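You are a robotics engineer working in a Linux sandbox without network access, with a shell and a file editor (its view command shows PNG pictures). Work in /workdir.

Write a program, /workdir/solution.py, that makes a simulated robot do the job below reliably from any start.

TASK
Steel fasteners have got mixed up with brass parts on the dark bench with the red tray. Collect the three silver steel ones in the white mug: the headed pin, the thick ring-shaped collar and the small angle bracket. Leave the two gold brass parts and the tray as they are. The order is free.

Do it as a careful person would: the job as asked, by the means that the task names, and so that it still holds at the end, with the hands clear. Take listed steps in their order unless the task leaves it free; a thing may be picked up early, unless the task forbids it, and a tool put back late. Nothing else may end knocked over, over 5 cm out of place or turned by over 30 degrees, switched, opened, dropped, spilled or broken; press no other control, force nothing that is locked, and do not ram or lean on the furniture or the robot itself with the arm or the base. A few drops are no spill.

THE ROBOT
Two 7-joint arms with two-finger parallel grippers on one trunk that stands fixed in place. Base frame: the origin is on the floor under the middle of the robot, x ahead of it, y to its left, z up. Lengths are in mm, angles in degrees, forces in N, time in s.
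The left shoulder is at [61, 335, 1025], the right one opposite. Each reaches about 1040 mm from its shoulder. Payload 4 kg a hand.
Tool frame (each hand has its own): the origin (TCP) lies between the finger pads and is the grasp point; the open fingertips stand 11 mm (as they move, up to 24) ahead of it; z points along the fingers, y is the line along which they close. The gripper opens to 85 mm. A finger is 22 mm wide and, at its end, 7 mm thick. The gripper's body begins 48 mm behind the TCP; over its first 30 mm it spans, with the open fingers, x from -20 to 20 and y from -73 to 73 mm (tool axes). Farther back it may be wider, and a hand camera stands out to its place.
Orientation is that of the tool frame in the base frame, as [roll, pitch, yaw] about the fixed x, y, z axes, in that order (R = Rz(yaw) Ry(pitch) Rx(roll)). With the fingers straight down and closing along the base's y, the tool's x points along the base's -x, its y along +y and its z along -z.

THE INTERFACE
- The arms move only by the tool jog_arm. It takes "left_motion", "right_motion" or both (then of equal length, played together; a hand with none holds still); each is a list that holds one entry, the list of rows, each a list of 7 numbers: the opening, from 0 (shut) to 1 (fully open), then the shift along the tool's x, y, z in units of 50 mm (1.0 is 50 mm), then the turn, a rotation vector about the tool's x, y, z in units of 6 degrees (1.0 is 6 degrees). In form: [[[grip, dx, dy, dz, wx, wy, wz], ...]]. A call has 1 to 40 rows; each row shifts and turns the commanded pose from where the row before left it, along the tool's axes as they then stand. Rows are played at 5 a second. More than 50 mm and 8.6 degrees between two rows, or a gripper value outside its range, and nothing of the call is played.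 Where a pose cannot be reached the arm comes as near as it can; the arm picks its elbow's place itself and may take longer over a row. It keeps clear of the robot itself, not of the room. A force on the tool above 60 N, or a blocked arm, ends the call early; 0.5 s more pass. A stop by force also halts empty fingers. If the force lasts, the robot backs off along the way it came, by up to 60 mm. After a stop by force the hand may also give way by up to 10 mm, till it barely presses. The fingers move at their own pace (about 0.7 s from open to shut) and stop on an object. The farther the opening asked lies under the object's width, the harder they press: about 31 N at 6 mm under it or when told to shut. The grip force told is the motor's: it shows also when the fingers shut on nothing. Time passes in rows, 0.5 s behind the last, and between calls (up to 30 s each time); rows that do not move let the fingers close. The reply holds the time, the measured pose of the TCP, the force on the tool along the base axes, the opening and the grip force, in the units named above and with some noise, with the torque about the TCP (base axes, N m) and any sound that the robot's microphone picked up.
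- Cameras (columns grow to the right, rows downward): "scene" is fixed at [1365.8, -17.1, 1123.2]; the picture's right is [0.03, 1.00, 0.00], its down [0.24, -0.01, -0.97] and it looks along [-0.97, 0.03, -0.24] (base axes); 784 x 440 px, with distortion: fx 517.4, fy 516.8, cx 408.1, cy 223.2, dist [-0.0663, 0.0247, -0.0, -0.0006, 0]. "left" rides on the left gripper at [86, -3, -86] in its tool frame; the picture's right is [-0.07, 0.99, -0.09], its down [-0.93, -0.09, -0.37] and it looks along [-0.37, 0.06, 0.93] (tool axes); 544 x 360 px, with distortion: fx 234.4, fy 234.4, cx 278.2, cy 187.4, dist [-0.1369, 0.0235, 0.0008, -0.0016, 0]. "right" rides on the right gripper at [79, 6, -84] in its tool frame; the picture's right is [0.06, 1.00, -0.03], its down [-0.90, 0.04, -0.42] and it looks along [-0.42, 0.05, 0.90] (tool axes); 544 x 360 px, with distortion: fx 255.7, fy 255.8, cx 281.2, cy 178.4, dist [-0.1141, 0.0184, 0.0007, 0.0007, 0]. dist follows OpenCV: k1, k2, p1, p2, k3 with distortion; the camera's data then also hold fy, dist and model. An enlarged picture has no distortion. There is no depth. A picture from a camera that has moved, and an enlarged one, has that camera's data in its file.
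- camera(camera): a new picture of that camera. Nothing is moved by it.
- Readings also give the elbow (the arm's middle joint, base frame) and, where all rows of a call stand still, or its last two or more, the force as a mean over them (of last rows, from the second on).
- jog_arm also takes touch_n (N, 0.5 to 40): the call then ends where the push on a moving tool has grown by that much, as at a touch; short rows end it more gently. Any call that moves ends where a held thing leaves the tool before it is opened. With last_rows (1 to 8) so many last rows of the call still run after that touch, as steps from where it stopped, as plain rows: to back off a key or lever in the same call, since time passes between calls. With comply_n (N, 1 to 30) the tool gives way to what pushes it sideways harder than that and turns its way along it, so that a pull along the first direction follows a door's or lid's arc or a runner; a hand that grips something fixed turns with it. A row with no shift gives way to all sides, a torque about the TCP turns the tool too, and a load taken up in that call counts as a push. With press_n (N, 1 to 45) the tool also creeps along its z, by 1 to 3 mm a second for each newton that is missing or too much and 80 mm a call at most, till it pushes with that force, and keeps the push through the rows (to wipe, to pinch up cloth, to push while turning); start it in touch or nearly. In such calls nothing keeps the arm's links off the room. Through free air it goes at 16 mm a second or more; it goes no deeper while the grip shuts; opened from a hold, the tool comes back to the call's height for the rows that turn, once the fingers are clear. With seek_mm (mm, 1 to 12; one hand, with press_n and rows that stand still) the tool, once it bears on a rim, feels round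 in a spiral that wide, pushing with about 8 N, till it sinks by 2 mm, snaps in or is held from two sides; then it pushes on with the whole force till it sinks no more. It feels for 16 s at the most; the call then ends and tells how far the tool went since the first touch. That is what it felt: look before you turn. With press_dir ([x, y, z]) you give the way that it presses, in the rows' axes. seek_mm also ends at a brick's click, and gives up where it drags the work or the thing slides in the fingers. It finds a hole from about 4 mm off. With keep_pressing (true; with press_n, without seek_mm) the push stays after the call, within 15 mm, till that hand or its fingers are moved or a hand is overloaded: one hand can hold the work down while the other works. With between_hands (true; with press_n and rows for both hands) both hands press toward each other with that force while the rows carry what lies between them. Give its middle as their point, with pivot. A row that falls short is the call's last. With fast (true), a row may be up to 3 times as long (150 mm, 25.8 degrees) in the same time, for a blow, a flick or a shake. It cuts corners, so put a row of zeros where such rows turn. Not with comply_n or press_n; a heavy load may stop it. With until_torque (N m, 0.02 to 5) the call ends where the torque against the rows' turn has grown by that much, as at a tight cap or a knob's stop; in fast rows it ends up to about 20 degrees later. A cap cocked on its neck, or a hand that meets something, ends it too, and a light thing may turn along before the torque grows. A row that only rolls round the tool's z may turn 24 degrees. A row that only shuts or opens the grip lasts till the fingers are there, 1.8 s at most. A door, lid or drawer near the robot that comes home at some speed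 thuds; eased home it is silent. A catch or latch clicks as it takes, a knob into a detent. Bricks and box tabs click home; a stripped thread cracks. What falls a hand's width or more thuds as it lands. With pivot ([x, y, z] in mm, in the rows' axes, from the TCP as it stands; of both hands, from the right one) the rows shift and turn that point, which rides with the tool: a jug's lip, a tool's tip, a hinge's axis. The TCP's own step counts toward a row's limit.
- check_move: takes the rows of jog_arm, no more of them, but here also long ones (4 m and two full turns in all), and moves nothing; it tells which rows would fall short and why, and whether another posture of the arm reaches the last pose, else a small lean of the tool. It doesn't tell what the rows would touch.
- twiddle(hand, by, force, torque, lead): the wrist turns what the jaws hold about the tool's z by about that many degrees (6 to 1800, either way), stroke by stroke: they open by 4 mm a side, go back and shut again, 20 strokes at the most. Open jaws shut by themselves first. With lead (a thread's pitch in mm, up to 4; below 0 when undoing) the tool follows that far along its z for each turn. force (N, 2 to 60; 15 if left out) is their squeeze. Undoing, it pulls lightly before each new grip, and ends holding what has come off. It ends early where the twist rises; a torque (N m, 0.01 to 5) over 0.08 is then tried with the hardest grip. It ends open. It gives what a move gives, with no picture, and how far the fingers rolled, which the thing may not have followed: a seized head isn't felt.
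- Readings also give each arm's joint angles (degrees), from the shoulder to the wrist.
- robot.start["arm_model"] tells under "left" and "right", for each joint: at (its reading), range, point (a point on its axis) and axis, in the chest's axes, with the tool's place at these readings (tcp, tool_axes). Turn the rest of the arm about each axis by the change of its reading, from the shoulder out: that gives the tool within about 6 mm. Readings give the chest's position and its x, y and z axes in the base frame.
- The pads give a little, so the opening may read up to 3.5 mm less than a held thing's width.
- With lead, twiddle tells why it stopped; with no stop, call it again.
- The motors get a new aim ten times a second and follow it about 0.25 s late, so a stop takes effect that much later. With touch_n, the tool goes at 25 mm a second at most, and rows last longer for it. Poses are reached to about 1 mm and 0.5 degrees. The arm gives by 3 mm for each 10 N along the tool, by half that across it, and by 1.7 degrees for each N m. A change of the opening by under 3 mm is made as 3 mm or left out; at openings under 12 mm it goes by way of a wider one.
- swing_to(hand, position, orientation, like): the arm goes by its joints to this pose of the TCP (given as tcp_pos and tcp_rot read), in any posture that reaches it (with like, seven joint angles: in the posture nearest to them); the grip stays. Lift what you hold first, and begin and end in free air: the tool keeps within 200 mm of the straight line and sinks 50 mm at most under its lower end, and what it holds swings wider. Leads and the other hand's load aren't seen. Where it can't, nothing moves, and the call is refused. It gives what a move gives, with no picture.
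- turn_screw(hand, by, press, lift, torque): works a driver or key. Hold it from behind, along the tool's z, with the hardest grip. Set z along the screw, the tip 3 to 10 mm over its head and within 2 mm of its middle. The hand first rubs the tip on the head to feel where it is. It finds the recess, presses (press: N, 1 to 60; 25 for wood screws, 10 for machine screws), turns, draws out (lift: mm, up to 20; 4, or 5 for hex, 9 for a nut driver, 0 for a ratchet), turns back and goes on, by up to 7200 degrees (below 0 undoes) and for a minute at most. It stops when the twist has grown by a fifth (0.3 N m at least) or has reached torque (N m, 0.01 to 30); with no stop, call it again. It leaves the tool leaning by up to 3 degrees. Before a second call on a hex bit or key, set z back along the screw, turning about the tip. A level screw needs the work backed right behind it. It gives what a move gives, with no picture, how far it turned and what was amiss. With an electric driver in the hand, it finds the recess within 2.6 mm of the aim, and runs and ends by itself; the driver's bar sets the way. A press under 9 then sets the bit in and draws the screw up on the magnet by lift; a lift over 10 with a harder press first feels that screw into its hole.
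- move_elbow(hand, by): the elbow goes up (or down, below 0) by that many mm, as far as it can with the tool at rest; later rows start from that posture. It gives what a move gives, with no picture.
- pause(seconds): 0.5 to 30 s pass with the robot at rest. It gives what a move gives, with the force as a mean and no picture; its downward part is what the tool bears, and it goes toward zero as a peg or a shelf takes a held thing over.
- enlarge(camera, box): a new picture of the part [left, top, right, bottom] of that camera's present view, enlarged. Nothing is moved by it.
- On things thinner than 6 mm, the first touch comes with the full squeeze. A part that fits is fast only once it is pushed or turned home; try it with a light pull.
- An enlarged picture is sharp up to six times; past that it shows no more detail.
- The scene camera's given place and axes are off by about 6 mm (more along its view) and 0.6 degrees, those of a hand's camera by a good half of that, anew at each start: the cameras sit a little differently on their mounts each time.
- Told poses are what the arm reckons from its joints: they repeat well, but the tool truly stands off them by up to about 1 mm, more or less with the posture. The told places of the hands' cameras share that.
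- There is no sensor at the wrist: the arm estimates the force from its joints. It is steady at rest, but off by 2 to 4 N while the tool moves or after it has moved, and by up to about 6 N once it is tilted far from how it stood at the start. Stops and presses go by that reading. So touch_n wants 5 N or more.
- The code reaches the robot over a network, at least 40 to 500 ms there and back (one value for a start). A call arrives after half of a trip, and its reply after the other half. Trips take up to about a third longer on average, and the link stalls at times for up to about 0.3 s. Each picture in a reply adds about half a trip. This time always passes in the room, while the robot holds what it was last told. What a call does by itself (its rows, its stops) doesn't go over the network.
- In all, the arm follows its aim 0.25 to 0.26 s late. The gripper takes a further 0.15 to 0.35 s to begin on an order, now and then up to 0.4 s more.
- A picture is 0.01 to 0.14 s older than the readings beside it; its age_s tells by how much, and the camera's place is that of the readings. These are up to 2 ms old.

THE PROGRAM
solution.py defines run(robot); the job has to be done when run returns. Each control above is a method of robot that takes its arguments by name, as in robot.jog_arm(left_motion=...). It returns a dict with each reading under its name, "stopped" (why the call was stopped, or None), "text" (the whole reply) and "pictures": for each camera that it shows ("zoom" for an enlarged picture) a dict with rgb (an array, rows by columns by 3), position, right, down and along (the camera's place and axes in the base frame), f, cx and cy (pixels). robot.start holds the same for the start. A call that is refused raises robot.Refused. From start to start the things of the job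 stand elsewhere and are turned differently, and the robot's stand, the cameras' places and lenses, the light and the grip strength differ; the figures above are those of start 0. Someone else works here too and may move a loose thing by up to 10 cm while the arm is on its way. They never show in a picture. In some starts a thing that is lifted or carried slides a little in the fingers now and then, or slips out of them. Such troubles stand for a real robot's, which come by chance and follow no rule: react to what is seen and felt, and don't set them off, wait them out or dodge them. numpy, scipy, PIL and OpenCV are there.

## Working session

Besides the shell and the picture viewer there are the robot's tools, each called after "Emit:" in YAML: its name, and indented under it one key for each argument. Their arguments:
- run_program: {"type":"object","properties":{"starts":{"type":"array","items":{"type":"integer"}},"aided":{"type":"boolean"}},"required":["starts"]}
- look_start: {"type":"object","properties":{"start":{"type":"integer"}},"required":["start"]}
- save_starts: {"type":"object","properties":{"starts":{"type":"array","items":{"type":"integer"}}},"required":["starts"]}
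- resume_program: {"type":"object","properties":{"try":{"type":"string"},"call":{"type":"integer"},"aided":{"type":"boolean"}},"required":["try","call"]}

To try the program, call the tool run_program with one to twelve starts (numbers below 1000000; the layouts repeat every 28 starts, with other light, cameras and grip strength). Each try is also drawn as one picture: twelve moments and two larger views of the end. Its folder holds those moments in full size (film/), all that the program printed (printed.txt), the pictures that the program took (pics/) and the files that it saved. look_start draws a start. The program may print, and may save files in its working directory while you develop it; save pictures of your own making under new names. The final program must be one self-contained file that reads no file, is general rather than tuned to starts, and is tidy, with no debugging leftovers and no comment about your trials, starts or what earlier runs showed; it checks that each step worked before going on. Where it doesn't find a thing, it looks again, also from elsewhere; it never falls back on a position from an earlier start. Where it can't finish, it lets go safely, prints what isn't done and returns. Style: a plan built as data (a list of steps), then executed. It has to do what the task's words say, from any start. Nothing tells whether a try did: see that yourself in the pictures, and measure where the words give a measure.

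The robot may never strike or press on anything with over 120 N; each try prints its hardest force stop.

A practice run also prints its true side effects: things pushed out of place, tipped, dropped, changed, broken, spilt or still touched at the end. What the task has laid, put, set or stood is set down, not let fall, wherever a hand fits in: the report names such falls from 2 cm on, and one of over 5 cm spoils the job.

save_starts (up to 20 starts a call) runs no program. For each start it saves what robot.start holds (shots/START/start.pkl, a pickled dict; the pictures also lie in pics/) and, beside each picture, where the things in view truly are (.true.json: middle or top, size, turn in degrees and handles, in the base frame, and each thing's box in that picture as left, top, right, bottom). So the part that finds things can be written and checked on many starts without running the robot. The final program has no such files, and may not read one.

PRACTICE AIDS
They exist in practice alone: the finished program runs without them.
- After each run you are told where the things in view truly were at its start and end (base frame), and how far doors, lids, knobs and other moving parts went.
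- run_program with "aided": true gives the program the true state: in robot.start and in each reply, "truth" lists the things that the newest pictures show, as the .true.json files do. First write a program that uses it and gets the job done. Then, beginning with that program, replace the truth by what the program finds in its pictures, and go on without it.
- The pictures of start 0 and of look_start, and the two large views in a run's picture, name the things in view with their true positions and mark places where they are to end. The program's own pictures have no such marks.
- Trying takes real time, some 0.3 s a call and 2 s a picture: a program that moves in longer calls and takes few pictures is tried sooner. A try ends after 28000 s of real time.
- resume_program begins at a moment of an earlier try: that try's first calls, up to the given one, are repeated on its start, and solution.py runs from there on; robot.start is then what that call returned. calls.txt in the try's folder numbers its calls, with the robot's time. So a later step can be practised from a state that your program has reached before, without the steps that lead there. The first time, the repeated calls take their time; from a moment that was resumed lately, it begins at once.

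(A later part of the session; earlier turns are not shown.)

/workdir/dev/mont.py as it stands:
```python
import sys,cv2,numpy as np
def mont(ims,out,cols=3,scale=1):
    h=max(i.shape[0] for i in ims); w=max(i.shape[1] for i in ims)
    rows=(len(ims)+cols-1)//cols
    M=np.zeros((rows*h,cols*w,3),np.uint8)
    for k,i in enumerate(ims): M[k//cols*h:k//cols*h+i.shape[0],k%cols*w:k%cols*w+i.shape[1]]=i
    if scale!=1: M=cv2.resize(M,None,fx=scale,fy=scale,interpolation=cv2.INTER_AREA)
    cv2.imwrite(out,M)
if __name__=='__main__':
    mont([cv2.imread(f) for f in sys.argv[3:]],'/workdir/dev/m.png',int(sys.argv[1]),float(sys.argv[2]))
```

```bash
cd /workdir && cat src/20_arm.py src/30_planner.py
```

```text
# ---------------------------------------------------------------- the arms

class Arm:
    """One arm with its gripper and hand camera."""

    def __init__(self, robot, side):
        self.robot, self.side = robot, side
        self.reply = robot.start
        self.opening = FULL_OPEN
        model = robot.start["arm_model"][side]
        shoulder, elbow, wrist = np.array(model["point"])[[1, 3, 5]]
        self.shoulder = shoulder + robot.start["chest position"]
        self.links = length(elbow - shoulder), length(wrist - elbow), length(model["tcp"] - wrist)
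        self.lens = View(robot.start["pictures"][side], screens=[(gripper(round(self.width)), self.pose)])
        self.eye = self.pose.inverse() @ self.lens.pose
        self.mount_error = Pose()
        self.load = None

    @property
    def pose(self):
        angles = self.reply[self.side + "_tcp_rot"]
        return Pose(np.array(self.reply[self.side + "_tcp_pos"], float),
                    Rotation.from_euler("xyz", angles, degrees=True).as_matrix())

    @property
    def width(self):
        return self.reply[self.side + "_grip_width"]

    def strain(self, poses):
        """How awkward poses are with the elbow up; infinite unless they lie well inside the joints' ranges."""
        upper, fore, hand = self.links
        x, y, z = np.moveaxis(poses.R, -1, 0)
        span = poses.p - hand * z - self.shoulder
        far, out = length(span)[..., None], unit(span)
        side = unit(np.cross(Z, out))
        cos = np.clip((upper ** 2 + far ** 2 - fore ** 2) / (2 * upper * far), -1, 1)
        forearm = unit(span - upper * (cos * out + np.sqrt(1 - cos ** 2) * np.cross(out, side)))
        bend, twist = angle(forearm, z), angle(np.cross(forearm, z), side)
        roll = np.degrees(np.arctan2(dot(forearm, y), dot(forearm, x)))
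        reached = ((far[..., 0] > 275) & (far[..., 0] < upper + fore - 10) & (span[..., 2] > -90)
                   & (bend > 15) & (bend < 110) & (twist < 105) & (abs(roll) < 150))
        cramped = np.maximum(abs(far[..., 0] - 510) - 170, 0)
        return np.where(reached, 0.2 * angle(z, -Z) + 0.04 * abs(roll) + 0.03 * twist + 0.1 * cramped, np.inf)

    def bearing(self, place):
        out = place - self.shoulder
        return np.degrees(np.arctan2(out[..., 1], out[..., 0]))

    def coordinates(self, pose):
        """Place, lean and yaw; the yaw is counted so that the wrist never has to pass its stop."""
        lean = swing(-Z, pose.R[:, 2])
        x = turn(-lean) @ pose.R[:, 0]
        ahead = self.bearing(pose.p - self.links[2] * pose.R[:, 2])
        return np.r_[pose.p, lean, ahead + (np.degrees(np.arctan2(x[1], x[0])) - ahead + 180) % 360 - 180]

    def between(self, start, goal, step, twist, eased=True):
        """Poses from start to goal, at most step mm and twist degrees apart."""
        first = self.coordinates(start)
        change = self.coordinates(goal) - first
        count = max(length(change[:3]) / step, (length(change[3:6]) + abs(change[6])) / twist)
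        count = int(count * np.pi / 2) + 2 if eased else int(count) + 1
        share = np.arange(1, count + 1) / count
        if eased:
            share = (1 - np.cos(np.pi * share)) / 2
        return [Pose(c[:3], attitude(c[3:6], c[6])) for c in first + np.outer(share, change)]

    def rows(self, goals, step, twist, eased=True):
        rows, here = [], self.pose
        for goal in goals:
            for there in self.between(here, goal, step, twist, eased):
                move = here.inverse() @ there
                rows.append(np.r_[self.opening / FULL_OPEN, move.p / 50, turn_vector(move.R) / 6].tolist())
                here = there
        return rows

    def play(self, rows, **options):
        """Plays rows; gives the reason if they were stopped."""
        for first in range(0, len(rows), 40):
            self.reply = self.robot.jog_arm(**{self.side + "_motion": [rows[first:first + 40]]}, **options)
            if self.load and not self.opening and (self.width < 0.8 or "left the tool" in self.reply["text"]):
                raise Trouble("it slipped out of the fingers")
            if self.reply["stopped"]:
                return self.reply["stopped"]
        return None

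    def can_follow(self, goals):
        rows = self.rows(goals, 150, 30, eased=False)
        try:
            told = self.robot.check_move(**{self.side + "_motion": [rows[:40]]})
        except self.robot.Refused:
            return False
        if "would fall short" in told["text"]: print("CHECK", told["text"][:300])  # DEV
        return "would fall short" not in told["text"]

    def rest(self):
        return [[self.opening / FULL_OPEN] + [0.0] * 6] * 2

    def move(self, *goals, step=40.0):
        stopped = self.play(self.rows(goals, step, 8.4) + self.rest())
        if stopped:
            raise Trouble(f"the {self.side} arm {stopped}")
        if length(self.pose.p - goals[-1].p) > 6 or turn_between(self.pose, goals[-1]) > 3:
            raise Trouble(f"the {self.side} arm fell short")

    def settle(self, goal):
        for _ in range(2):
            if length(self.pose.p - goal.p) > 0.4:
                self.move(goal)

    def feel(self, goal, step):
        """Moves slowly towards goal, till something stops the tool twice at one place. Tells if it got there."""
        for _ in range(6):
            before = self.pose.p
            stopped = self.play(self.rows([goal], step, 3, eased=False) + self.rest(), touch_n=6)
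            if stopped: print("TOUCH", self.pose.p, goal.p - self.pose.p, self.reply[self.side + "_ft_force"])  # DEV
            if not stopped or length(self.pose.p - before) < 3 or length(self.pose.p - goal.p) < 3:
                break
        return length(self.pose.p - goal.p) < 3.5

    def grip(self, opening):
        """Drives the fingers to an opening and gives the width at which they come to rest."""
        self.opening = float(np.clip(opening, 0, FULL_OPEN))
        self.play(self.rest())
        for _ in range(3):
            before = self.width
            if abs(before - self.opening) < 0.7:
                break
            self.reply = self.robot.pause(seconds=0.5)
            if abs(self.width - before) < 0.7:
                break
        return self.width

    def unwind(self, goal):
        """Goes by the joints to a posture with the elbow up and the wrist in mid range."""
        first_axis = self.robot.start["arm_model"][self.side]["axis"][0][2]
        try:
            self.reply = self.robot.swing_to(
                hand=self.side, position=goal.p.tolist(),
                orientation=Rotation.from_matrix(goal.R).as_euler("xyz", degrees=True).tolist(),
                like=[float(first_axis * self.bearing(goal.p)), 15, 0, 85, 0, 60, 0])
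        except self.robot.Refused:
            print("TOUCH unwind refused")  # DEV
            self.move(goal)

    def things(self):
        """The gripper and what it holds, in the tool frame."""
        return [Thing(gripper(round(self.width)), Pose())] + ([self.load] if self.load else [])

    def hang(self, pose):
        """How far the hand and its load reach down from the TCP in a pose."""
        corners = np.concatenate([CAMERA.corners] + [at(shape.corners) for shape, at in self.things()])
        return -(corners @ pose.R[2]).min()

    def picture(self, at=None, radius=0.0):
        """A picture from the hand; with a place, an enlarged one of what lies round it."""
        box = np.zeros((2, 2))
        if at is not None:
            local = (self.pose @ self.eye).inverse()(at)
            middle = self.lens.pixels(local)
            half = max(self.lens.focal[0] * radius * length(local) / local[2] ** 2, 32) * np.array([1.5, 1])
            box = np.clip([middle - half, middle + half], 0, self.lens.size).astype(int)
        if (box[1] - box[0]).min() < 32 or (box[1] - box[0]).min() > 0.8 * self.lens.size.min():
            return self.robot.camera(camera=self.side)["pictures"][self.side]
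        return self.robot.enlarge(camera=self.side, box=box.ravel().tolist())["pictures"]["zoom"]

    def look(self, at=None, radius=0.0, screens=()):
        own = [Thing(shape, self.pose @ pose) for shape, pose in self.things()]
        return View(self.picture(at, radius), self.mount_error, own + list(screens))

    def calibrate(self):
        """Finds from a picture of the fingers how the camera truly sits on the hand."""
        for opening in (70, 40, FULL_OPEN):
            self.grip(opening)
            view = View(self.picture(self.pose(5 * Z), 42))
            pads = fit_pads(view, self.width, self.pose)
            print("PADS", self.side, pads.share, pads.pose.p - self.pose.p)  # DEV
            if pads.share[0] > 0.7:
                self.mount_error = view.pose.inverse() @ self.pose @ pads.pose.inverse() @ view.pose
                break
        self.grip(FULL_OPEN)


# ---------------------------------------------------------------- ways to take a part and bring it into the mug

# For each part: closing line, width along it, and spots for the pads to cover, all in the part's frame.
PINCHES = {
    "bracket": [(Y, 2, grid([-16, -6, 6, 16], [19], [6])), (Z, 2, grid([-16, 0, 16], [-12], [-11])),
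                (X, 52, [(0, 14, -7), (0, 16, 2)])],
    "collar": [(Y, 36, [(0, 0, 2)]), (Z, 18, [(-10, 0, 0)])],
    "pin": [(Y, 14, [(0, 0, 10), (0, 0, 3), (0, 0, -5)]), (Z, 40, [(-4, 0, 0)])],
}
# Where such a spot may lie on a pad: off its middle line, and back from its tip.
PAD_SPOTS = [(0, 8), (0, 6), (0, 4), (5, 6), (-5, 6), (7, 3.5), (-7, 3.5)]
# How much wider than the part the fingers come down, and how far they keep from other things; the roomiest first.
LEEWAYS = [(24, 6.0), (13, 3.0), (7, 1.2)]
MOST_LEAN = 52
LEAST_PLAY = 1.4
HEADROOM = 16.0
TILTS = attitude(leans(40, 7), 0)
OVER_RIM = np.arange(-24.0, 32.0, 2.0)
AROUND = heading(np.arange(0, 360, 10))


@dataclass(frozen=True, eq=False)
class Grip:
    """A part as it sits in the tool frame, the fingers' width on it, and how poor that hold is."""
    load: Thing
    width: float
    cost: float = 0.0


@dataclass
class Transfer:
    """Which arm takes a part how, and the tool's poses for taking it and for letting it go."""
    cost: float
    arm: Arm
    grip: Grip
    opening: float
    pick: Pose
    drop: Pose
    into_mug: bool = True


@lru_cache(maxsize=None)
def grips_of(name):
    """All grips on a part, with the stack of the tool's poses in the part's frame."""
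    shape, grips, tools = STEEL[name], [], []
    for axis, width, spots in PINCHES[name]:
        tip = tip_reach(width)
        for spot, y, about, (aside, back) in product(spots, (axis, -axis), range(0, 360, 10), PAD_SPOTS):
            z = turn(about * axis) @ np.roll(axis, 1)
            x = np.cross(y, z)
            tool = Pose(spot + aside * x + (back - tip) * z, np.column_stack([x, y, z]))
            held = tool.inverse()(shape.skin)
            if not np.any((abs(held[:, 1]) > width / 2 + 0.5) & (abs(held[:, 0]) < 13) & (held[:, 2] < tip + 2)):
                grips.append(Grip(Thing(shape, tool.inverse()), width, (8 - back) ** 2 + abs(aside)))
                tools.append(tool)
    spins = [Pose(R=turn(spin * Z)) for spin in (range(0, 360, 15) if shape.round else [0])]
    cants = [Pose(18 * Z, turn(cant * X)) @ Pose(-(18 + abs(cant) / 4) * Z) for cant in (0, 7, -7)]
    tools = stacked(tools)
    return grips * len(spins) * len(cants), stacked([spin @ tools @ cant for spin in spins for cant in cants])


@lru_cache(maxsize=None)
def hand_outline(width):
    """For each tilt, height over the rim and level direction: how far the hand stands out below the rim."""
    hand = gripper(width)
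    points = np.concatenate([joined(hand.creases)[0], hand.corners, CAMERA.corners])
    return np.array([[(tilted[tilted[:, 2] + height < 2] @ AROUND.T).max(axis=0, initial=-np.inf)
                      for height in OVER_RIM] for tilted in points @ TILTS.swapaxes(1, 2)])


@lru_cache(maxsize=None)
def passage(grip):
    """For each tilt and height: the middle and radius of the smallest upright tube round the part and the fingers
    below the rim, and how far below the rim the part reaches."""
    part = grip.load.pose(grip.load.shape.corners) @ TILTS.swapaxes(1, 2)
    outline = np.maximum(hand_outline(grip.width), (part @ AROUND.T).max(axis=1)[:, None] + 1.5)
    middle = 2 * outline @ AROUND / len(AROUND)
    for step in 3 * 0.8 ** np.arange(22):
        middle += step * AROUND[(outline - middle @ AROUND.T).argmax(axis=-1)]
    return middle, (outline - middle @ AROUND.T).max(axis=-1), -part[..., 2].min(axis=1)[:, None] - OVER_RIM


def drops(arm, grip, mug, least_play=LEAST_PLAY):
    """Costs and poses for letting a part go in the mug: as deep, as roomy and as easy on the arm as can be."""
    middle, radius, depth = passage(grip)
    play, fall = mug.shape.bore - radius, mug.shape.depth - depth
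    costs = 0.6 * fall + 1.5 * np.maximum(fall - 45, 0) + 6 * np.maximum(5 - play, 0)
    costs[(play < least_play) | (depth < 5) | (fall < 0)] = np.inf
    tilt, yaw = grid(np.flatnonzero(costs.min(axis=1) < np.inf), range(0, 360, 20)).astype(int).T
    height, spins = costs.argmin(axis=1)[tilt], turn(np.outer(yaw, Z))
    places = mug.pose.p + np.outer(mug.shape.height + OVER_RIM[height], Z) - rotated(spins, middle[tilt, height])
    poses = Pose(places, spins @ TILTS[tilt])
    above = poses.shifted(np.outer(depth[tilt, height] + HEADROOM, Z))
    return costs[tilt, height] + np.maximum(arm.strain(poses), arm.strain(above)), poses


def stand_off(pick):
    """The pose from which the hand goes straight in along its fingers."""
    return pick.shifted(pick.R[:, 2] * 42 / pick.R[2, 2])


class Planner:
    """Seeks ways to move one part among the other things."""

    def __init__(self, name, arms, mug, obstacles):
        self.shape, self.arms, self.mug, self.obstacles = STEEL[name], arms, mug, obstacles
        self.grips, self.tools = grips_of(name)
        self.best_drop = lru_cache(maxsize=None)(self.best_drop)

    def best_drop(self, arm, grip):
        costs, poses = drops(arm, grip, self.mug)
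        return (costs.min(), poses[costs.argmin()]) if len(costs) else (np.inf, None)

    def picks(self, part):
        """(cost, arm, grip, tool pose) of each grip that an arm reaches; the first arm is preferred."""
        tools = part @ self.tools
        upright = np.flatnonzero((angle(tools.R[..., 2], -Z) < MOST_LEAN) & (abs(tools.R[:, 2, 1]) < 0.4))
        tools = tools[upright]
        askew = (0.5 * length((tools(18 * Z) - part.p)[:, :2]) + 150 * abs(tools.R[:, 2, 1])
                 + 0.1 * angle(tools.R[..., 2], -Z))
        for rank, arm in enumerate(self.arms):
            costs = 12 * rank + askew + np.maximum(arm.strain(tools), arm.strain(tools.shifted(125 * Z)))
            for i in np.flatnonzero(costs < np.inf):
                yield costs[i] + self.grips[upright[i]].cost, arm, self.grips[upright[i]], tools[i]

    def has_room(self, part, tool, width, opening, margin):
        ground = part(self.shape.corners)[:, 2].min()
        for pose, shape in ((tool, gripper(width)), (tool, gripper(opening)), (tool, CAMERA),
                            (stand_off(tool), gripper(opening)), (stand_off(tool), CAMERA)):
            if pose(shape.corners)[:, 2].min() < ground + 2.2:
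                return False
            points = pose(shape.skin)
            points = points[points[:, 2] < ground + 110]
            points[:, 2] = np.maximum(points[:, 2], ground + margin + 4)
            if any(other.clearance(at.inverse()(points)) < margin for other, at in self.obstacles):
                return False
        return True

    def deliveries(self, part, most=np.inf):
        """Transfers into the mug, the best first."""
        options = []
        for cost, arm, grip, tool in self.picks(part):
            drop_cost, drop = self.best_drop(arm, grip)
            options += [(Transfer(cost + drop_cost + 8 * rank, arm, grip, grip.width + gap, tool, drop), margin)
                        for rank, (gap, margin) in enumerate(LEEWAYS)]
        for way, margin in sorted(options, key=lambda option: option[0].cost):
            if way.cost < most and self.has_room(part, way.pick, way.grip.width, way.opening, margin):
                yield way

    def shifts(self, part, spots, most=np.inf):
        """Transfers that set the part down, turned, at one of the spots from which it goes well into the mug."""
        gap, margin = LEEWAYS[-1]
        picks = sorted(self.picks(part), key=lambda pick: pick[0])
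        picks = list(islice((pick for pick in picks
                             if self.has_room(part, pick[3], pick[2].width, pick[2].width + gap, margin)), 200))
        rise = part.p[2] - part(self.shape.corners)[:, 2].min()
        for yaw, spot in product((0, 30, -30, 60, -60, 90, -90), spots if picks else []):
            goal = Pose(spot + rise * Z, turn(yaw * Z) @ part.R)
            skin = goal(self.shape.skin) + 14 * Z
            if (all(other.clearance(at.inverse()(skin)) > 12 for other, at in self.obstacles)
                    and any(self.deliveries(goal, most))):
                for cost, arm, grip, tool in picks:
                    drop = goal @ grip.load.pose.inverse()
                    if (max(arm.strain(drop), arm.strain(drop.shifted(125 * Z))) < np.inf
                            and self.has_room(goal, drop, grip.width, grip.width + gap, 4.0)):
                        yield Transfer(cost, arm, grip, grip.width + gap, tool, drop, into_mug=False)
```

```bash
cd /workdir && cat src/40_job.py
```

```text
# ---------------------------------------------------------------- the job

# Poses from which the hands first look over the room: ahead, aside, height and forward lean.
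LOOKOUTS = [(470, 260, 1130, 28), (600, 220, 1130, 40), (370, 280, 1150, 12), (470, 480, 1130, 30)]
PARKING = (310, 470, 1190, 0)
VIEW_HEIGHT, SWING_HEIGHT = 175.0, 240.0
GOOD_COST = 100.0
# How a part may have slid in the fingers: along the tool's x and z, and about its y.
SLIDES = [(0, 0, 0), (8, 0, 0), (-8, 0, 0), (0, 8, 0), (0, 3, 20), (0, 3, -20)]


def station(arm, ahead, aside, height, lean):
    return Pose(np.array([ahead, np.sign(arm.shoulder[1]) * aside, height]), attitude(-lean * Y, 0))


def passing(a, b, place):
    """How near the level way from a to b comes to a place."""
    way, to = (b - a)[:2], (place - a)[:2]
    return length(to - way * np.clip(dot(to, way) / (dot(way, way) + 1e-9), 0, 1))


class Job:
    """What is known of the bench, and the steps that the plan is made of. A step that fails raises Trouble."""

    def __init__(self, robot):
        self.robot = robot
        self.arms = [Arm(robot, side) for side in ("left", "right")]
        self.arm = None
        self.lookouts = deque(LOOKOUTS)
        self.overview = []
        self.tray = self.mug = self.bench = self.bottom = self.transfer = self.lifted = None
        self.brass, self.parts, self.last_seen = [], {}, {}
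        self.wanted = dict(STEEL)
        self.part_size = 1.0
        self.failed_picks = []

    # moving about

    def withdraw(self, arm, to):
        """Brings a hand straight up and then to one of its stations."""
        goal = station(arm, *to)
        if self.bench and arm.pose.p[2] < self.bench + SWING_HEIGHT:
            arm.play(arm.rows([arm.pose.at_height(self.bench + SWING_HEIGHT)], 20, 8))
        if length(arm.pose.p - goal.p) > 10 or turn_between(arm.pose, goal) > 5:
            arm.unwind(goal)

    def use(self, arm):
        for other in self.arms:
            if other is not arm:
                self.withdraw(other, PARKING)
        self.arm = arm

    def over_mug_top(self, pose):
        return self.bench + self.mug.shape.height + HEADROOM + self.arm.hang(pose)

    def route(self, *goals):
        """The way through the goals: up, across above the mug's top, and down to the last one."""
        arm = self.arm
        stops = [arm.pose, *goals]
        height = max(self.over_mug_top(pose) for a, b in zip(stops, stops[1:]) for pose in arm.between(a, b, 100, 10))
        across = [pose.at_height(max(height, pose.p[2])) for pose in stops]
        return across[int(height < arm.pose.p[2] + 2):] + [goals[-1]] * int(height > goals[-1].p[2])

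    def travel(self, *goals, **options):
        route = self.route(*goals)
        if not self.arm.can_follow(route):
            raise Trouble(f"the {self.arm.side} arm can't get there")
        self.arm.move(*route, **options)

    def ground(self, place):
        """The point of the tray's floor or of the bench under a place."""
        in_tray = np.all(abs(self.tray.pose.inverse()(place)[:2]) < TRAY.SIZE[:2] / 2)
        return np.r_[place[:2], self.bench + in_tray * TRAY.WALL]

    def look_at(self, target, radius, distance, earlier=(), screens=(), steep=0.6):
        """A picture of a place from as near above it as can be, and from another side than the earlier ones."""
        arm = self.arm
        lean_x, lean_y, yaw, aside = grid(range(-50, 51, 10), range(-50, 51, 10), range(0, 360, 15), (-.4, 0, .4)).T
        axes = attitude(np.outer(lean_x, X) + np.outer(lean_y, Y), yaw)
        sights = -rotated(axes @ arm.eye.R, unit(np.outer(aside, X) + Z - 0.25 * Y))
        offsets = axes @ arm.eye.p
        lowest = (self.bench + VIEW_HEIGHT + offsets[:, 2] - target[2]) / np.maximum(sights[:, 2], 0.1)
        ranges = np.maximum(distance, lowest)
        poses = Pose(target + sights * ranges[:, None] - offsets, axes)
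        costs = steep * angle(sights, Z) + 0.05 * ranges + arm.strain(poses) + 0.05 * turn_between(poses, arm.pose)
        costs += sum(2 * np.maximum(32 - angle(sights, view.pose.p - target), 0) for view in earlier)
        costs += sum(60 * shape.hit(at.inverse()(target), sights @ at.R) for shape, at in screens)
        for i in np.argsort(costs)[[0, 2, 6, 15, 40, 90]]:
            if costs[i] < np.inf and sights[i, 2] > 0.4 and arm.can_follow(self.route(poses[i])):
                arm.move(*self.route(poses[i]))
                return arm.look(target, radius, screens)
        raise Trouble(f"the {arm.side} hand can't get a view")

    # finding the tray and the mug

    def get_ready(self):
        for arm in self.arms:
            self.withdraw(arm, self.lookouts[0])
            arm.calibrate()

    def look_around(self):
        for arm in self.arms:
            self.withdraw(arm, self.lookouts[0])
        self.lookouts.rotate(-1)
        self.overview = [arm.look() for arm in self.arms] + self.overview[:2]

    def find_tray(self):
        rough = spot_tray(self.overview + [View(self.robot.start["pictures"]["scene"])])
        found = rough and fit(self.overview, TRAY, rough, level=20, height=20, size=0.01, reaches=(25, 12, 6, 4))
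        print("TRAYFIT", found and (found.pose.p, found.share, found.size))  # DEV
        if not found or np.count_nonzero(found.share > 0.55) < 2:
            raise Trouble("the red tray is not in sight")
        self.tray, self.bench = Thing(TRAY, found.pose), found.pose.p[2]

    def find_mug(self):
        for rough in spot_mugs(self.overview, self.tray.pose.p, 540):
            self.mug = Thing(MUG, rough)
            self.use(min(self.arms, key=lambda arm: length(arm.shoulder - rough.p)))
            if self.measure_mug(rough):
                return
        raise Trouble("the white mug is not in sight")

    def measure_mug(self, rough):
        """Takes the mug's place, size and handle from two close pictures; False if it isn't there."""
        views = []
        for _ in range(2):
            views.append(self.look_at(rough(MUG.height * Z), 85, 200, views))
        rough = next(spot_mugs(views[:1], rough.p, 90), rough)
        found = fit(views, MUG, rough, level=10, height=5, yaw=0.01, size=0.03, reaches=(8, 5, 3, 1.5))
        print("MUGFIT", found.pose.p, found.share, found.size)  # DEV
        if found.share.min() < 0.55:
            return False
        self.mug = Thing(Mug(found.size), spot_handle(views[0], found.pose))
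        self.bench = (self.bench + found.pose.p[2]) / 2
        return True

    def follow_mug(self, view):
        """Corrects the mug's place by a picture. If it has gone, seeks it round about and gives False."""
        found = fit([view], *self.mug, height=0.7, yaw=0.01, reaches=(5, 3, 1.5))
        print("MUGSEEN", found.pose.p - self.mug.pose.p, found.share, found.due)  # DEV
        if found.share[0] > 0.6 and found.shown[0] > 60:
            self.mug = self.mug._replace(pose=found.pose)
            return True
        views = []
        for _ in range(3):
            views.append(self.look_at(self.mug.pose.p, 300, 400, views))
            if any(self.measure_mug(rough) for rough in spot_mugs(views, self.mug.pose.p, 240)):
                return False
        raise Trouble("the mug is no longer in sight")

    def rim(self):
        return self.mug.pose(self.mug.shape.height * Z)

    def look_into_mug(self):
        for _ in range(3):
            view = self.look_at(self.rim(), 60, 200, steep=3.0)
            if self.follow_mug(view):
                return mug_bottom(view, self.mug.pose)
        raise Trouble("the mug does not stay put")

    def is_in_mug(self, place):
        return length((place - self.rim())[:2]) < self.mug.shape.bore and place[2] < self.rim()[2]

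    # finding the parts

    def survey(self, place, earlier=()):
        """Looks over a patch of the bench and notes the brass parts on it."""
        view = self.look_at(self.ground(place) + 15 * Z, 160, 320, earlier, [self.mug])
        seen = [self.ground(spot) for spot in spot_brass(view, self.ground(place), 170)]
        unseen = [thing for thing in self.brass
                  if length(thing.pose.p - place) > 150 or not view.shows(thing.pose(26 * Z))]
        self.brass = unseen + [Thing(BRASS, Pose(spot)) for spot in seen]
        return view

    def survey_tray(self):
        view = self.survey(self.tray.pose.p)
        found = fit([view], TRAY, self.tray.pose.at_height(self.bench), level=10, reaches=(20, 10, 5, 3))
        if found.share[0] > 0.5:
            self.tray = Thing(TRAY, found.pose)
        floor, self.parts = self.ground(self.tray.pose.p), {}
        for name, shape in self.wanted.items():
            for score, pose in spot_part(view, shape, floor, 145):
                if (score > 20 and self.ground(pose.p)[2] == floor[2]
                        and all(length(pose.p - other.pose.p) > 22 for other in self.parts.values())):
                    print("SPOT", name, round(score), pose.p)  # DEV
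                    self.parts[name] = Thing(shape, pose)
                    break
        print("BRASS", len(self.brass), "tray", found.pose.p, found.share)  # DEV

    def inspect(self, name, place):
        """Fits the wanted parts to close pictures from two or three sides; True if the named one lies there."""
        ground, views, guesses = self.ground(place), [], []
        for _ in range(3):
            views.append(self.look_at(ground + 15 * Z, 55, 215, views, [self.mug, self.tray]))
            guesses += [(shape, pose) for other, shape in self.wanted.items()
                        for _, pose in islice(spot_part(views[-1], shape, ground, 25), 6 if other == name else 1)]
            fits = sorted((fit(views, *guess, height=1.5, size=0.02) for guess in guesses), key=lambda f: -f.score)
            guesses = [(f.shape, f.pose) for f in fits]
            best = next((f for f in fits if f.shape is STEEL[name]), None)
            print("INSPECT", name, len(views), best and (round(best.score), best.share, round(best.size, 3)))  # DEV
            if not best or best.share.max() < 0.4:
                return False
            rival = max((f.score for f in fits if length(f.pose.p - best.pose.p) < 22
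                         and not (f.shape is best.shape and f.shape.lies_alike(f.pose, best.pose))), default=0)
            print("   rival", round(rival))  # DEV
            if len(views) > 1 and best.share.mean() > 0.65 and rival < 0.85 * best.score:
                break
        if best.share.mean() < 0.55 or rival > best.score:
            return False
        self.parts[name], self.part_size = Thing(best.shape, best.pose), best.size
        self.robot.check(name, best.pose)  # DEV
        return True

    def seek(self, name, view, place, refuted):
        """Inspects the spots in a survey that look like the part; True if it lies at one of them."""
        for score, pose in islice(spot_part(view, STEEL[name], self.ground(place), 170), 5):
            print("GUESS", name, round(score), pose.p)  # DEV
            if score > 20 and all(length(pose.p - other) > 20 for other in refuted):
                refuted.append(pose.p)
                with suppress(Trouble):
                    if self.inspect(name, pose.p):
                        return True
        return False

    def find_part(self, name):
        """Looks in the tray, then where the part was seen last, then all round and from other sides."""
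        self.survey_tray()
        if name in self.parts and self.inspect(name, self.parts.pop(name).pose.p):
            return
        middle = (self.tray.pose.p + self.mug.pose.p) / 2
        last = self.last_seen.get(name, middle)
        near = [(place, []) for place in (last, self.tray.pose.p, self.mug.pose.p)]
        around = [(place, []) for place in middle + 210 * heading(np.arange(30, 360, 60))]
        refuted = []
        for place, views in near if self.is_in_mug(last) else near * 2 + around:
            with suppress(Trouble):
                views.append(self.survey(place, views))
                if self.seek(name, views[-1], place, refuted):
                    return
        if not self.is_in_mug(last):
            raise Trouble(f"the {name} is nowhere in sight")
        del self.wanted[name]

    def check_bench(self):
        """Looks over the tray and round the mug; a steel part that still lies there is wanted again."""
        left_out, self.wanted = set(self.wanted), dict(STEEL)
        for place in (self.tray.pose.p, self.mug.pose.p):
            with suppress(Trouble):
                view = self.survey(place)
                left_out |= {name for name in STEEL.keys() - left_out if self.seek(name, view, place, [])}
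        self.wanted = {name: shape for name, shape in STEEL.items() if name in left_out}
        self.last_seen = {name: self.parts[name].pose.p for name in left_out & self.parts.keys()}

    # moving a part

    def check_mug(self, name):
        """Looks into the mug. If the part has been lifted since the last look and now shows there, it is in."""
        bottom = self.look_into_mug()
        if self.lifted == name and has_new_edges(bottom, self.bottom):
            del self.wanted[name]
        self.bottom, self.lifted = bottom, None

    def choose_transfer(self, name):
        """Straight into the mug if that goes well; else first to a better place on the tray."""
        part = self.parts[name].pose
        others = [thing for other, thing in self.parts.items() if other != name]
        planner = Planner(name, sorted(self.arms, key=lambda arm: arm is not self.arm), self.mug,
                          [self.tray, self.mug] + self.brass + others)
        spots = [self.ground(spot) for spot in self.tray.pose(grid([0, 40, -40, 80], [40, 0, -40], [0]))]
        choices = (planner.deliveries(part, GOOD_COST), planner.shifts(part, spots, GOOD_COST - 10),
                   planner.deliveries(part), planner.shifts(part, spots))
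        for way in chain.from_iterable(islice(filter(self.is_untried, ways), 8) for ways in choices):
            self.failed_picks.append(way.pick)
            self.use(way.arm)
            print("WAY", name, way.arm.side, round(way.cost), way.into_mug, way.grip.width, way.opening, way.arm.coordinates(way.pick), way.arm.coordinates(way.drop))  # DEV
            if way.arm.can_follow(self.route(stand_off(way.pick)) + [way.pick, self.above(way.pick),
                                                                     self.above(way.drop), way.drop]):
                self.transfer = way
                return
        raise Trouble(f"no way to take the {name}")

    def is_untried(self, way):
        return all(length(way.pick.p - pick.p) > 5 or turn_between(way.pick, pick) > 12 for pick in self.failed_picks)

    def above(self, pose):
        return pose.at_height(max(pose.p[2], self.over_mug_top(pose)))

    def reach_for(self, name):
        """Comes down beside the part, sees that it is still there, and puts the fingers round it."""
        arm, way = self.arm, self.transfer
        arm.opening = way.opening
        self.travel(self.above(stand_off(way.pick)))
        if not arm.feel(stand_off(way.pick), 5):
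            raise Trouble(f"something is in the way above the {name}")
        part = self.parts[name]
        view = arm.look(part.pose.p, 50, [self.tray])
        others = [pose for _, pose in islice(spot_part(view, part.shape, self.ground(part.pose.p), 30), 3)]
        found = best_fit([view], part.shape, [part.pose] + others, level=2, height=1, yaw=3, scale=self.part_size)
        print("LAST", found.pose.p - part.pose.p, found.share)  # DEV
        self.robot.check(name, found.pose)  # DEV
        if found.share[0] < 0.42 or not part.shape.lies_alike(found.pose, part.pose):
            raise Trouble(f"the {name} is no longer where it was")
        pick = way.pick.shifted(found.pose.p - part.pose.p)
        self.transfer = replace(way, pick=pick)
        if not arm.feel(pick, 4):
            raise Trouble(f"the fingers met something beside the {name}")
        if not arm.reply["stopped"]:
            arm.settle(pick)

    def take(self, name):
        arm, way = self.arm, self.transfer
        width = arm.grip(0)
        if width < 0.8 or abs(width - way.grip.width) > 1.2 + 0.1 * way.grip.width:
            arm.grip(way.opening)
            raise Trouble(f"the fingers shut to {width:.1f} mm, which is not the {name}")
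        self.failed_picks.clear()
        arm.load, self.lifted = way.grip.load, name
        self.last_seen[name] = self.parts.pop(name).pose.p
        arm.move(self.above(way.pick), step=20)

    def carry(self, name):
        """Brings the part above its goal, by a way that doesn't lead over the brass parts."""
        start, goal = self.arm.pose, self.above(self.transfer.drop)
        aside = unit(np.cross(goal.p - start.p, Z))

        def risk(via):
            near = [min(passing(start.p, via, at.p), passing(via, goal.p, at.p)) for _, at in self.brass]
            off_tray = length((via - self.tray.pose.p)[:2])
            return length(via - start.p) + length(goal.p - via) + 0.5 * off_tray - 3 * min(near + [55])

        via = min((start.p + share * (goal.p - start.p) + offset * aside
                   for share, offset in grid([0.2, 0.35, 0.5], range(-80, 81, 20))), key=risk)
        stops = self.arm.between(start, goal, 10, 5)
        via = Pose(via, min(stops, key=lambda stop: length(stop.p - via)).R)
        self.travel(*[via] * int(passing(start.p, goal.p, via.p) > 10 and self.arm.strain(via) < np.inf), goal, step=30)

    def aim(self, name, least_play):
        """Sees how the part now sits in the fingers and where the mug is; gives the pose for letting go."""
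        arm = self.arm
        for _ in range(4):
            shape, held = arm.load
            view = arm.look((self.rim() + arm.pose(held.p)) / 2, 62)
            own = view.screens.pop()
            slid = [own.pose.nudged(np.array([x, 0, z, 0, about, 0]), arm.pose.R) for x, z, about in SLIDES]
            found = best_fit([view], shape, slid, level=2, height=0.3, tilt=1, yaw=4, reaches=(5, 3, 2, 1.2),
                             size=0.005, scale=self.part_size, axes=np.roll(arm.pose.R, 1, axis=1))
            print("HELD", name, (arm.pose.inverse() @ found.pose).p - held.p, turn_between(found.pose, own.pose), found.share)  # DEV
            self.robot.check(name, found.pose)  # DEV
            if found.share[0] > 0.45:
                arm.load = Thing(shape, arm.pose.inverse() @ found.pose)
            view.screens.append(Thing(shape, arm.pose @ arm.load.pose))
            in_place = self.follow_mug(view)
            self.robot.check("mug", self.mug.pose)  # DEV
            costs, poses = drops(arm, Grip(arm.load, round(arm.width + 0.2, 1)), self.mug, least_play)
            if costs.min(initial=np.inf) == np.inf:
                raise Trouble(f"the {name} does not go into the mug as it is held")
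            drop = poses[np.argmin(costs + 0.25 * turn_between(poses, arm.pose))]
            print("AIM", costs.min(), arm.coordinates(drop), turn_between(drop, arm.pose), drop.p - arm.pose.p)  # DEV
            close = in_place and turn_between(drop, arm.pose) < 12 and length((drop.p - arm.pose.p)[:2]) < 10
            self.travel(self.above(drop))
            if close:
                break
        arm.settle(self.above(drop))
        return drop

    def lower(self, name):
        """Lowers the part by touch till it rests or the fingers go no deeper."""
        arm = self.arm
        if not self.transfer.into_mug:
            arm.feel(self.transfer.drop, 4)
            if arm.pose.p[2] > self.transfer.drop.p[2] + 12:
                raise Trouble(f"the {name} met something on its way down")
            return
        for least_play in (LEAST_PLAY, LEAST_PLAY, 2.5):
            arrived = arm.feel(self.aim(name, least_play), 2.5)
            print("LOWERED", arrived, arm.pose(arm.load.pose.p) - self.rim())  # DEV
            if arrived or arm.pose(arm.load.pose.p)[2] < self.rim()[2] - 18:
                return
            arm.move(self.above(arm.pose), step=10)
        raise Trouble(f"the {name} catches on the mug")

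    def let_go(self, name):
        """Opens only as far as the mug allows, draws the fingers out and feels that they are empty."""
        arm = self.arm
        self.last_seen[name] = arm.pose(arm.load.pose.p)
        if self.transfer.into_mug:
            fingers = arm.pose(gripper(round(arm.width)).skin) - self.rim()
            play = self.mug.shape.bore - length(fingers[fingers[:, 2] < 0, :2]).max(initial=0)
            arm.grip(arm.width + np.clip(1.5 * play, 2.6, 8))
            inward = np.clip(dot((self.rim() - arm.pose(15 * Z))[:2], arm.pose.R[:2, 1]) / 3, -2.5, 2.5)
            for _ in range(2 if abs(inward) > 1.5 else 0):
                arm.feel(arm.pose @ Pose(inward * Y), 1.5)
                arm.grip(arm.opening + 2 * abs(inward))
            if arm.width < arm.opening - 1:
                print("TOUCH jam", arm.width, arm.opening)  # DEV
                arm.grip(arm.width - 3)
            print("OPENED", play, arm.opening, arm.width, inward, arm.reply[arm.side + "_ft_force"])  # DEV
        else:
            arm.grip(self.transfer.opening)
        load, top, arm.load = arm.load, self.above(arm.pose), None
        arm.move(top, step=6)
        if arm.grip(0) > 0.8:
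            arm.load = load
            raise Trouble(f"the {name} is still between the fingers")
        arm.opening = FULL_OPEN

    def confirm(self, name):
        if not self.transfer.into_mug:
            raise Trouble(f"the {name} was set down to be taken anew")
        self.check_mug(name)
        if name in self.wanted:
            raise Trouble(f"the {name} does not show in the mug")

    def recover(self):
        """Lifts the hand clear; what it still holds goes back to where it was taken."""
        arm = self.arm
        if arm is None:
            return
        arm.reply = self.robot.pause(seconds=1)
        if arm.load and arm.width > 0.8:
            with suppress(Trouble):
                self.travel(self.above(self.transfer.pick))
            with suppress(Trouble):
                arm.feel(arm.pose.at_height(self.transfer.pick.p[2]), 4)
            arm.grip(self.transfer.opening)
        if arm.load:
            self.last_seen[self.lifted], arm.load = arm.pose(arm.load.pose.p), None
        self.withdraw(arm, LOOKOUTS[0])
        arm.grip(FULL_OPEN)

    def clear_hands(self):
        self.use(None)


# ---------------------------------------------------------------- the plan

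@dataclass
class Task:
    """Steps that are tried again from the first when one of them fails."""
    title: str
    steps: list
    tries: int
    part: str = ""


def make_plan():
    steps = [Job.check_mug, Job.find_part, Job.choose_transfer, Job.reach_for, Job.take, Job.carry,
             Job.lower, Job.let_go, Job.confirm]
    collect = [Task(f"put the {name} in the mug", steps, 6, name) for name in STEEL]
    return [Task("get the hands ready", [Job.get_ready], 2),
            Task("find the tray and the mug", [Job.look_around, Job.find_tray, Job.find_mug], len(LOOKOUTS)),
            *collect,
            Task("check the bench", [Job.check_bench], 1),
            *collect,
            Task("take the hands away", [Job.clear_hands], 2)]


def carry_out(job, task):
    for _ in range(task.tries):
        try:
            for step in task.steps:
                if not task.part or task.part in job.wanted:
                    print("--", round(job.robot.last["time_s"]), step.__name__, task.part)  # DEV
                    step(job, *[task.part] * bool(task.part))
            return True
        except (Trouble, job.robot.Refused) as trouble:
            print(f"{task.title}: {trouble}")
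            with suppress(Trouble, job.robot.Refused):
                job.recover()
    return False


def run(robot):
    job = Job(robot)
    for task in make_plan():
        if not carry_out(job, task) and not task.part:
            print("Not done:", task.title)
            break
    for name in job.wanted:
        print(f"Not done: the {name} is not in the mug")
    if not job.wanted:
        print("The pin, the collar and the bracket are in the mug.")
```

```bash
cd /workdir && cat dev/rec.py dev/main.py dev/off.py dev/showlog.py; ls runs/013_start13 runs/013_start11; cat runs/013_start13/full.txt | cut -c1-220 | tail -120
```

```text
import pickle, time, traceback
np.set_printoptions(precision=1, suppress=True, linewidth=150)
class Rec:
    """dev: records all pictures with the arms' state and the truth"""
    def __init__(s, robot):
        s._r=robot; s.start=robot.start; s.Refused=robot.Refused; s.last=robot.start; s.tag=''; s.out=0; s.low=2000; s.truth=robot.start.get('truth')
        s.log=[dict(tag='start',start=robot.start)]
    def __getattr__(s,name):
        def call(**k):
            r=getattr(s._r,name)(**k)
            if 'left_tcp_pos' in r: s.last=r; s.out=max(s.out,r['left_elbow'][1],-r['right_elbow'][1]); s.low=min(s.low,r['left_elbow'][2],r['right_elbow'][2])
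            if r.get('truth'): s.truth=r['truth']
            for l in r['text'].split('\n'):
                if 'sound' in l or 'heard' in l: print('SOUND',s.last['time_s'],l[:150])
            if name in('camera','enlarge'):
                tag=s.tag or '/'.join(f.name for f in traceback.extract_stack()[-5:-2])
                s.log.append(dict(tag=tag,cam=k['camera'],pic=list(r['pictures'].values())[0],truth=r.get('truth'),zoom=name=='enlarge',state={a:b for a,b in s.last.items() if a not in('pictures','text','truth','arm_model')}))
            return r
        return call
    def T(s): return {x['name']:x for x in s.truth}
    def save(s): pickle.dump(s.log,open('log_all.pkl','wb'))
    def check(s,n,pose):
        N={'bracket':'angle bracket','pin':'headed pin','collar':'steel collar','mug':'lathe mug'}[n]; t=s.T().get(N)
        if t is None: print('   ERR',n,'NOT IN VIEW'); return
        c=np.array(t.get('centre',t.get('top')))-(7*Z if n=='mug' else 0)
        print('   ERR',n,pose.p-c,'yaw %.0f'%((np.degrees(np.arctan2(pose.R[1,0],pose.R[0,0]))-t['yaw']+180)%360-180),'tilt %.0f/%s'%(angle(pose.R[:,2],Z),t.get('tilt')))

np.set_printoptions(precision=2, legacy="1.25")
import builtins
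_lines=[]
def print(*a):
    _lines.append(' '.join(str(x) for x in a))
_run=run
def run(robot):
    robot=Rec(robot)
    try: _run(robot)
    finally:
        print('DEV elbow out %.0f low %.0f'%(robot.out,robot.low),'pics',len(robot.log)); robot.save(); open('full.txt','w').write('\n'.join(_lines))
        builtins.print('\n'.join(l[:130] for l in _lines if l.startswith(('put the','find the','get the','take the','Not','TOUCH','check the','DEV','CHECK'))))
import glob,pickle,time,json,sys,os
os.chdir('/workdir'); sys.path.insert(0,'dev')
src=''.join(open(f).read() for f in sorted(glob.glob('src/*.py')))
if os.environ.get('Q'): src=''.join(l for l in src.splitlines(True) if '# DEV' not in l)
open(f'/tmp/_a{os.getpid()}','w').write(src); os.system(f'cp /tmp/_a{os.getpid()} dev/_t{os.getpid()} && mv dev/_t{os.getpid()} dev/_all.py')
import _all
from _all import *
from mont import mont
np.set_printoptions(precision=2, suppress=True, linewidth=170)
NAMES={'bracket':'angle bracket','pin':'headed pin','collar':'steel collar','bush':'brass bush','spacer':'hexagon spacer','tray':'red press tray','mug':'lathe mug'}
def load(d): return pickle.load(open(f'runs/{d}/log_all.pkl','rb'))
def tool(st,s): return Pose(np.array(st[s+'_tcp_pos']),Rotation.from_euler('xyz',st[s+'_tcp_rot'],degrees=True).as_matrix())
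def view(e,m=Pose()):
    s=e['cam']; return View(e['pic'],m,[(gripper(e['state'][s+'_grip_width']),tool(e['state'],s))] if s!='scene' else [])
def startviews(st): return [view(dict(cam=c,pic=p,state=st)) for c,p in st['pictures'].items()]
def true(truth,n):
    for t in truth:
        if t['name']==NAMES[n]:
            p=np.array(t.get('centre',t.get('top')))-Z*{'tray':15,'mug':7}.get(n,0)
            return Pose(p,turn(t['yaw']*Z))
def draw(v,items,txt='',scr=()):
    im=v.rgb[...,::-1].astype(np.uint8).copy()
    for sh,p in items:
        pts=p(sh.edges(p.inverse()(v.pose.p))[0]); pts=pts[v.shows(pts,scr)]
        for u in v.project(pts): cv2.circle(im,tuple(np.rint(u*16).astype(int)),14,(0,255,0),-1,cv2.LINE_AA,4)
    cv2.putText(im,txt,(5,20),0,.65,(0,255,255),2)
    return im
RUNS=['007_start3','007_start8','008_start6','008_start10','008_start11','008_start12','008_start14']

def mount_of(E):
    out=[]
    for e in E:
        v=view(e); v.screens=[]; s=e['cam']; T=tool(e['state'],s); f=fit_pads(v,e['state'][s+'_grip_width'],T)
        m=v.pose.inverse()@T@f.pose.inverse()@v.pose; out.append(np.r_[m.p,turn_vector(m.R),f.share])
    out=np.array(out); return Pose().nudged(np.median(out,0)),out
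import sys,pickle,glob,cv2,re
sys.path.insert(0,'/workdir/dev')
from mont import mont
ims=[]
for d in sys.argv[1].split(','):
  L=pickle.load(open('/workdir/runs/'+d+'/log_all.pkl','rb'))
  for i,e in enumerate(L):
    if i and re.search(sys.argv[2],f"{i} {e['tag']}{' Z' if e['zoom'] else ''}"):
        im=e['pic']['rgb'][...,::-1].copy(); im=cv2.resize(im,(544,int(544*im.shape[0]/im.shape[1]))); cv2.putText(im,f"{i} {e['tag'][-40:]}",(5,20),0,.7,(0,255,255),2); ims.append(im)
mont(ims,'/workdir/dev/m.png',int(sys.argv[4]) if len(sys.argv)>4 else 4,float(sys.argv[3]) if len(sys.argv)>3 else .6)
runs/013_start11:
calls.txt
film
film.png
full.txt
log_all.pkl
pics
printed.txt
solution.py

runs/013_start13:
calls.txt
film
film.png
full.txt
log_all.pkl
pics
printed.txt
solution.py
GUESS collar 19 [ 834.28 -138.81  781.2 ]
GUESS collar 15 [ 846.78 -133.81  781.2 ]
GUESS bracket 50 [843.16  16.54 785.2 ]
INSPECT bracket 1 None
GUESS bracket 38 [565.66 311.54 779.2 ]
INSPECT bracket 1 (73, array([0.64]), 0.996)
   rival 0
INSPECT bracket 2 (21, array([0.7 , 0.18]), 0.999)
   rival -37
INSPECT bracket 3 (-2, array([0.69, 0.17, 0.17]), 0.982)
   rival -42
GUESS bracket 26 [504.41 274.04 785.2 ]
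INSPECT bracket 1 (81, array([0.53]), 0.991)
   rival -13
INSPECT bracket 2 (7, array([0.5 , 0.17]), 0.992)
   rival 0
INSPECT bracket 3 (-24, array([0.53, 0.11, 0.05]), 0.998)
   rival -28
GUESS bracket 25 [568.16 307.79 785.2 ]
GUESS bracket 22 [539.41 312.79 785.2 ]
INSPECT bracket 1 (7, array([0.33]), 1.0)
GUESS collar 30 [568.16 310.29 777.2 ]
INSPECT collar 1 None
GUESS collar 30 [568.16 310.29 777.2 ]
GUESS collar 8 [698.16  41.54 777.2 ]
GUESS collar 8 [698.16  41.54 777.2 ]
-- 671 check_mug pin
MUGSEEN [ 0.07 -0.21  0.25] [0.99] [238.]
-- 676 find_part pin
SPOT pin 22 [ 834.31 -138.64  773.77]
BRASS 2 tray [768.06 -93.64 759.26] [0.98]
INSPECT pin 1 (29, array([0.47]), 1.005)
   rival 12
INSPECT pin 2 (23, array([0.44, 0.45]), 1.014)
   rival 14
INSPECT pin 3 (50, array([0.63, 0.57, 0.59]), 0.998)
   rival 5
   ERR pin [ 0.29 -0.02  0.4 ] yaw 91 tilt 101/100
-- 694 choose_transfer pin
put the pin in the mug: no way to take the pin
-- 705 check_mug pin
MUGSEEN [-0.12  0.06  0.13] [0.98] [238.]
-- 711 find_part pin
SPOT pin 21 [ 834.59 -138.65  773.77]
BRASS 2 tray [768.34 -93.65 759.26] [0.98]
INSPECT pin 1 (38, array([0.53]), 1.008)
   rival 0
INSPECT pin 2 (51, array([0.66, 0.57]), 1.008)
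   rival 14
INSPECT pin 3 (54, array([0.67, 0.56, 0.62]), 0.993)
   rival 2
   ERR pin [0.3  0.08 0.23] yaw 91 tilt 101/100
-- 729 choose_transfer pin
put the pin in the mug: no way to take the pin
-- 740 check_mug pin
MUGSEEN [-0.06 -0.07  0.07] [0.99] [238.]
-- 746 find_part pin
SPOT pin 24 [ 835.89 -137.46  773.77]
BRASS 2 tray [768.39 -93.71 759.27] [0.98]
INSPECT pin 1 (39, array([0.53]), 1.012)
   rival 0
INSPECT pin 2 (52, array([0.65, 0.58]), 1.007)
   rival 20
INSPECT pin 3 (55, array([0.65, 0.57, 0.65]), 0.989)
   rival 4
   ERR pin [0.32 0.05 0.38] yaw 91 tilt 101/100
-- 764 choose_transfer pin
put the pin in the mug: no way to take the pin
-- 775 check_mug pin
MUGSEEN [ 0.11  0.25 -0.  ] [0.99] [238.]
-- 780 find_part pin
SPOT pin 22 [ 835.84 -137.44  773.77]
BRASS 2 tray [768.34 -93.69 759.25] [0.98]
INSPECT pin 1 (35, array([0.51]), 1.003)
   rival 13
INSPECT pin 2 (50, array([0.64, 0.57]), 1.008)
   rival 15
INSPECT pin 3 (52, array([0.64, 0.56, 0.61]), 0.987)
   rival 5
   ERR pin [0.28 0.17 0.04] yaw 91 tilt 101/100
-- 798 choose_transfer pin
put the pin in the mug: no way to take the pin
-- 810 check_mug pin
MUGSEEN [-0.06 -0.24 -0.03] [0.98] [238.]
-- 815 find_part pin
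SPOT pin 23 [ 834.47 -138.72  773.77]
BRASS 2 tray [768.22 -93.72 759.27] [0.98]
INSPECT pin 1 (39, array([0.53]), 1.009)
   rival 14
INSPECT pin 2 (45, array([0.63, 0.52]), 1.01)
   rival 13
INSPECT pin 3 (50, array([0.65, 0.56, 0.56]), 0.996)
   rival 4
   ERR pin [0.2  0.03 0.54] yaw 91 tilt 101/100
-- 833 choose_transfer pin
put the pin in the mug: no way to take the pin
-- 844 check_mug pin
MUGSEEN [0.01 0.13 0.04] [0.99] [238.]
-- 850 find_part pin
SPOT pin 28 [ 835.81 -137.63  773.77]
BRASS 2 tray [768.31 -93.88 759.3 ] [0.98]
INSPECT pin 1 (34, array([0.51]), 1.006)
   rival 11
INSPECT pin 2 (25, array([0.45, 0.45]), 1.005)
   rival 13
INSPECT pin 3 (25, array([0.44, 0.43, 0.46]), 0.996)
   rival 6
GUESS pin 22 [ 834.89 -136.33  773.77]
INSPECT pin 1 (33, array([0.5]), 1.01)
   rival 11
INSPECT pin 2 (24, array([0.44, 0.45]), 1.008)
   rival 15
INSPECT pin 3 (50, array([0.58, 0.56, 0.63]), 0.981)
   rival 7
   ERR pin [0.23 0.36 0.21] yaw 91 tilt 101/100
-- 885 choose_transfer pin
put the pin in the mug: no way to take the pin
-- 896 clear_hands 
Not done: the pin is not in the mug
DEV elbow out 413 low 1174 pics 110
```

```bash
cd /workdir && grep -n "carry pin" -A45 runs/013_start11/full.txt | cut -c1-360 | tail -70; head -5 runs/013_start11/calls.txt | cut -c1-300
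```

```text
129:-- 358 carry pin
130--- 362 lower pin
131-HELD pin [-0.41  0.37 -0.56] 0.6716443309679172 [0.79]
132-   ERR pin [-0.4  -0.67 -0.28] yaw 152 tilt 6/7
133-MUGSEEN [-0.03  0.22 -0.15] [0.98] [171.71]
134-   ERR mug [ 0.14 -1.07  0.26] yaw -0 tilt 0/None
135-AIM 20.9663936728674 [ 254.99 -148.39  829.33   -4.5     5.36    0.     40.  ] 0.3539373112672106 [ -0.21   0.71 -75.37]
136-LOWERED True [ -6.85  -6.97 -37.22]
137--- 374 let_go pin
138-OPENED 7.948166051598264 22.1 22.7 -0.1782322774563528 [1.2, 1.1, 1.7]
139--- 383 confirm pin
140-put the pin in the mug: the right arm stopped in row 13 (right hand): the arm was blocked; the commanded pose is now the measured one
141--- 396 check_mug pin
142-MUGSEEN [ 0.02 -0.02  0.11] [0.99] [238.]
143--- 401 check_bench 
144-GUESS pin 11 [191.2  251.93 760.02]
145-GUESS pin 11 [206.2  271.93 760.02]
146-GUESS bracket 73 [359.95  20.68 775.45]
147-INSPECT bracket 1 None
148-GUESS bracket 67 [351.2   13.18 775.45]
149-GUESS bracket 65 [353.7  246.93 775.45]
150-INSPECT bracket 1 None
151-GUESS bracket 64 [201.2  248.18 775.45]
152-INSPECT bracket 1 (82, array([0.52]), 1.035)
153-   rival 55
154-CHECK right hand would fall short: row 1, 2 (row 1: the arm would meet the other arm; short by 12.0 mm and 5.0 degrees; no clear posture reaches the last pose from here)
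155-INSPECT bracket 2 (54, array([0.5, 0.4]), 1.037)
156-   rival 10
157-CHECK right hand would fall short: row 2 (row 2: the arm would meet the other arm; short by 68.0 mm and 0.0 degrees; no clear posture reaches the last pose from here)
158-CHECK right hand would fall short: row 2 (row 2: the arm would meet the other arm; short by 94.0 mm and 6.0 degrees; no clear posture reaches the last pose from here)
159-CHECK right hand would fall short: row 2 (row 2: the arm would meet the other arm; short by 55.0 mm and 14.0 degrees; no clear posture reaches the last pose from here; it does with the tool turned by [15.0, 26.0, 1.0] degrees about the base axes)
160-CHECK right hand would fall short: row 2 (row 2: the arm would meet the other arm; short by 77.0 mm and 19.0 degrees; no clear posture reaches the last pose from here; it does with the tool turned by [28.0, -7.0, 6.0] degrees about the base axes)
161-CHECK right hand would fall short: row 2, 3 (row 2: the arm would meet the other arm; short by 16.0 mm and 4.0 degrees; no clear posture reaches the last pose from here; it does with the tool turned by [12.0, 3.0, 8.0] degrees about the base axes)
162-CHECK right hand would fall short: row 1, 2 (row 1: the arm would meet the other arm; short by 17.0 mm and 2.0 degrees; no clear posture reaches the last pose from here)
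163-GUESS bracket 62 [343.7  253.18 775.45]
164-GUESS collar 27 [178.7  281.93 767.45]
165-INSPECT collar 1 None
166-GUESS collar 27 [178.7  281.93 767.45]
167-GUESS collar 26 [192.45 -25.57 767.45]
168-INSPECT collar 1 None
169-GUESS collar 26 [192.45 -25.57 767.45]
170-GUESS collar 21 [177.45  -3.07 767.45]
171-INSPECT collar 1 None
172--- 445 clear_hands 
173-The pin, the collar and the bracket are in the mug.
174-DEV elbow out 549 low 1207 pics 57
1 8.1 s swing_to
2 9.7 s jog_arm
3 9.9 s enlarge
4 12.1 s jog_arm
5 20.8 s swing_to
```

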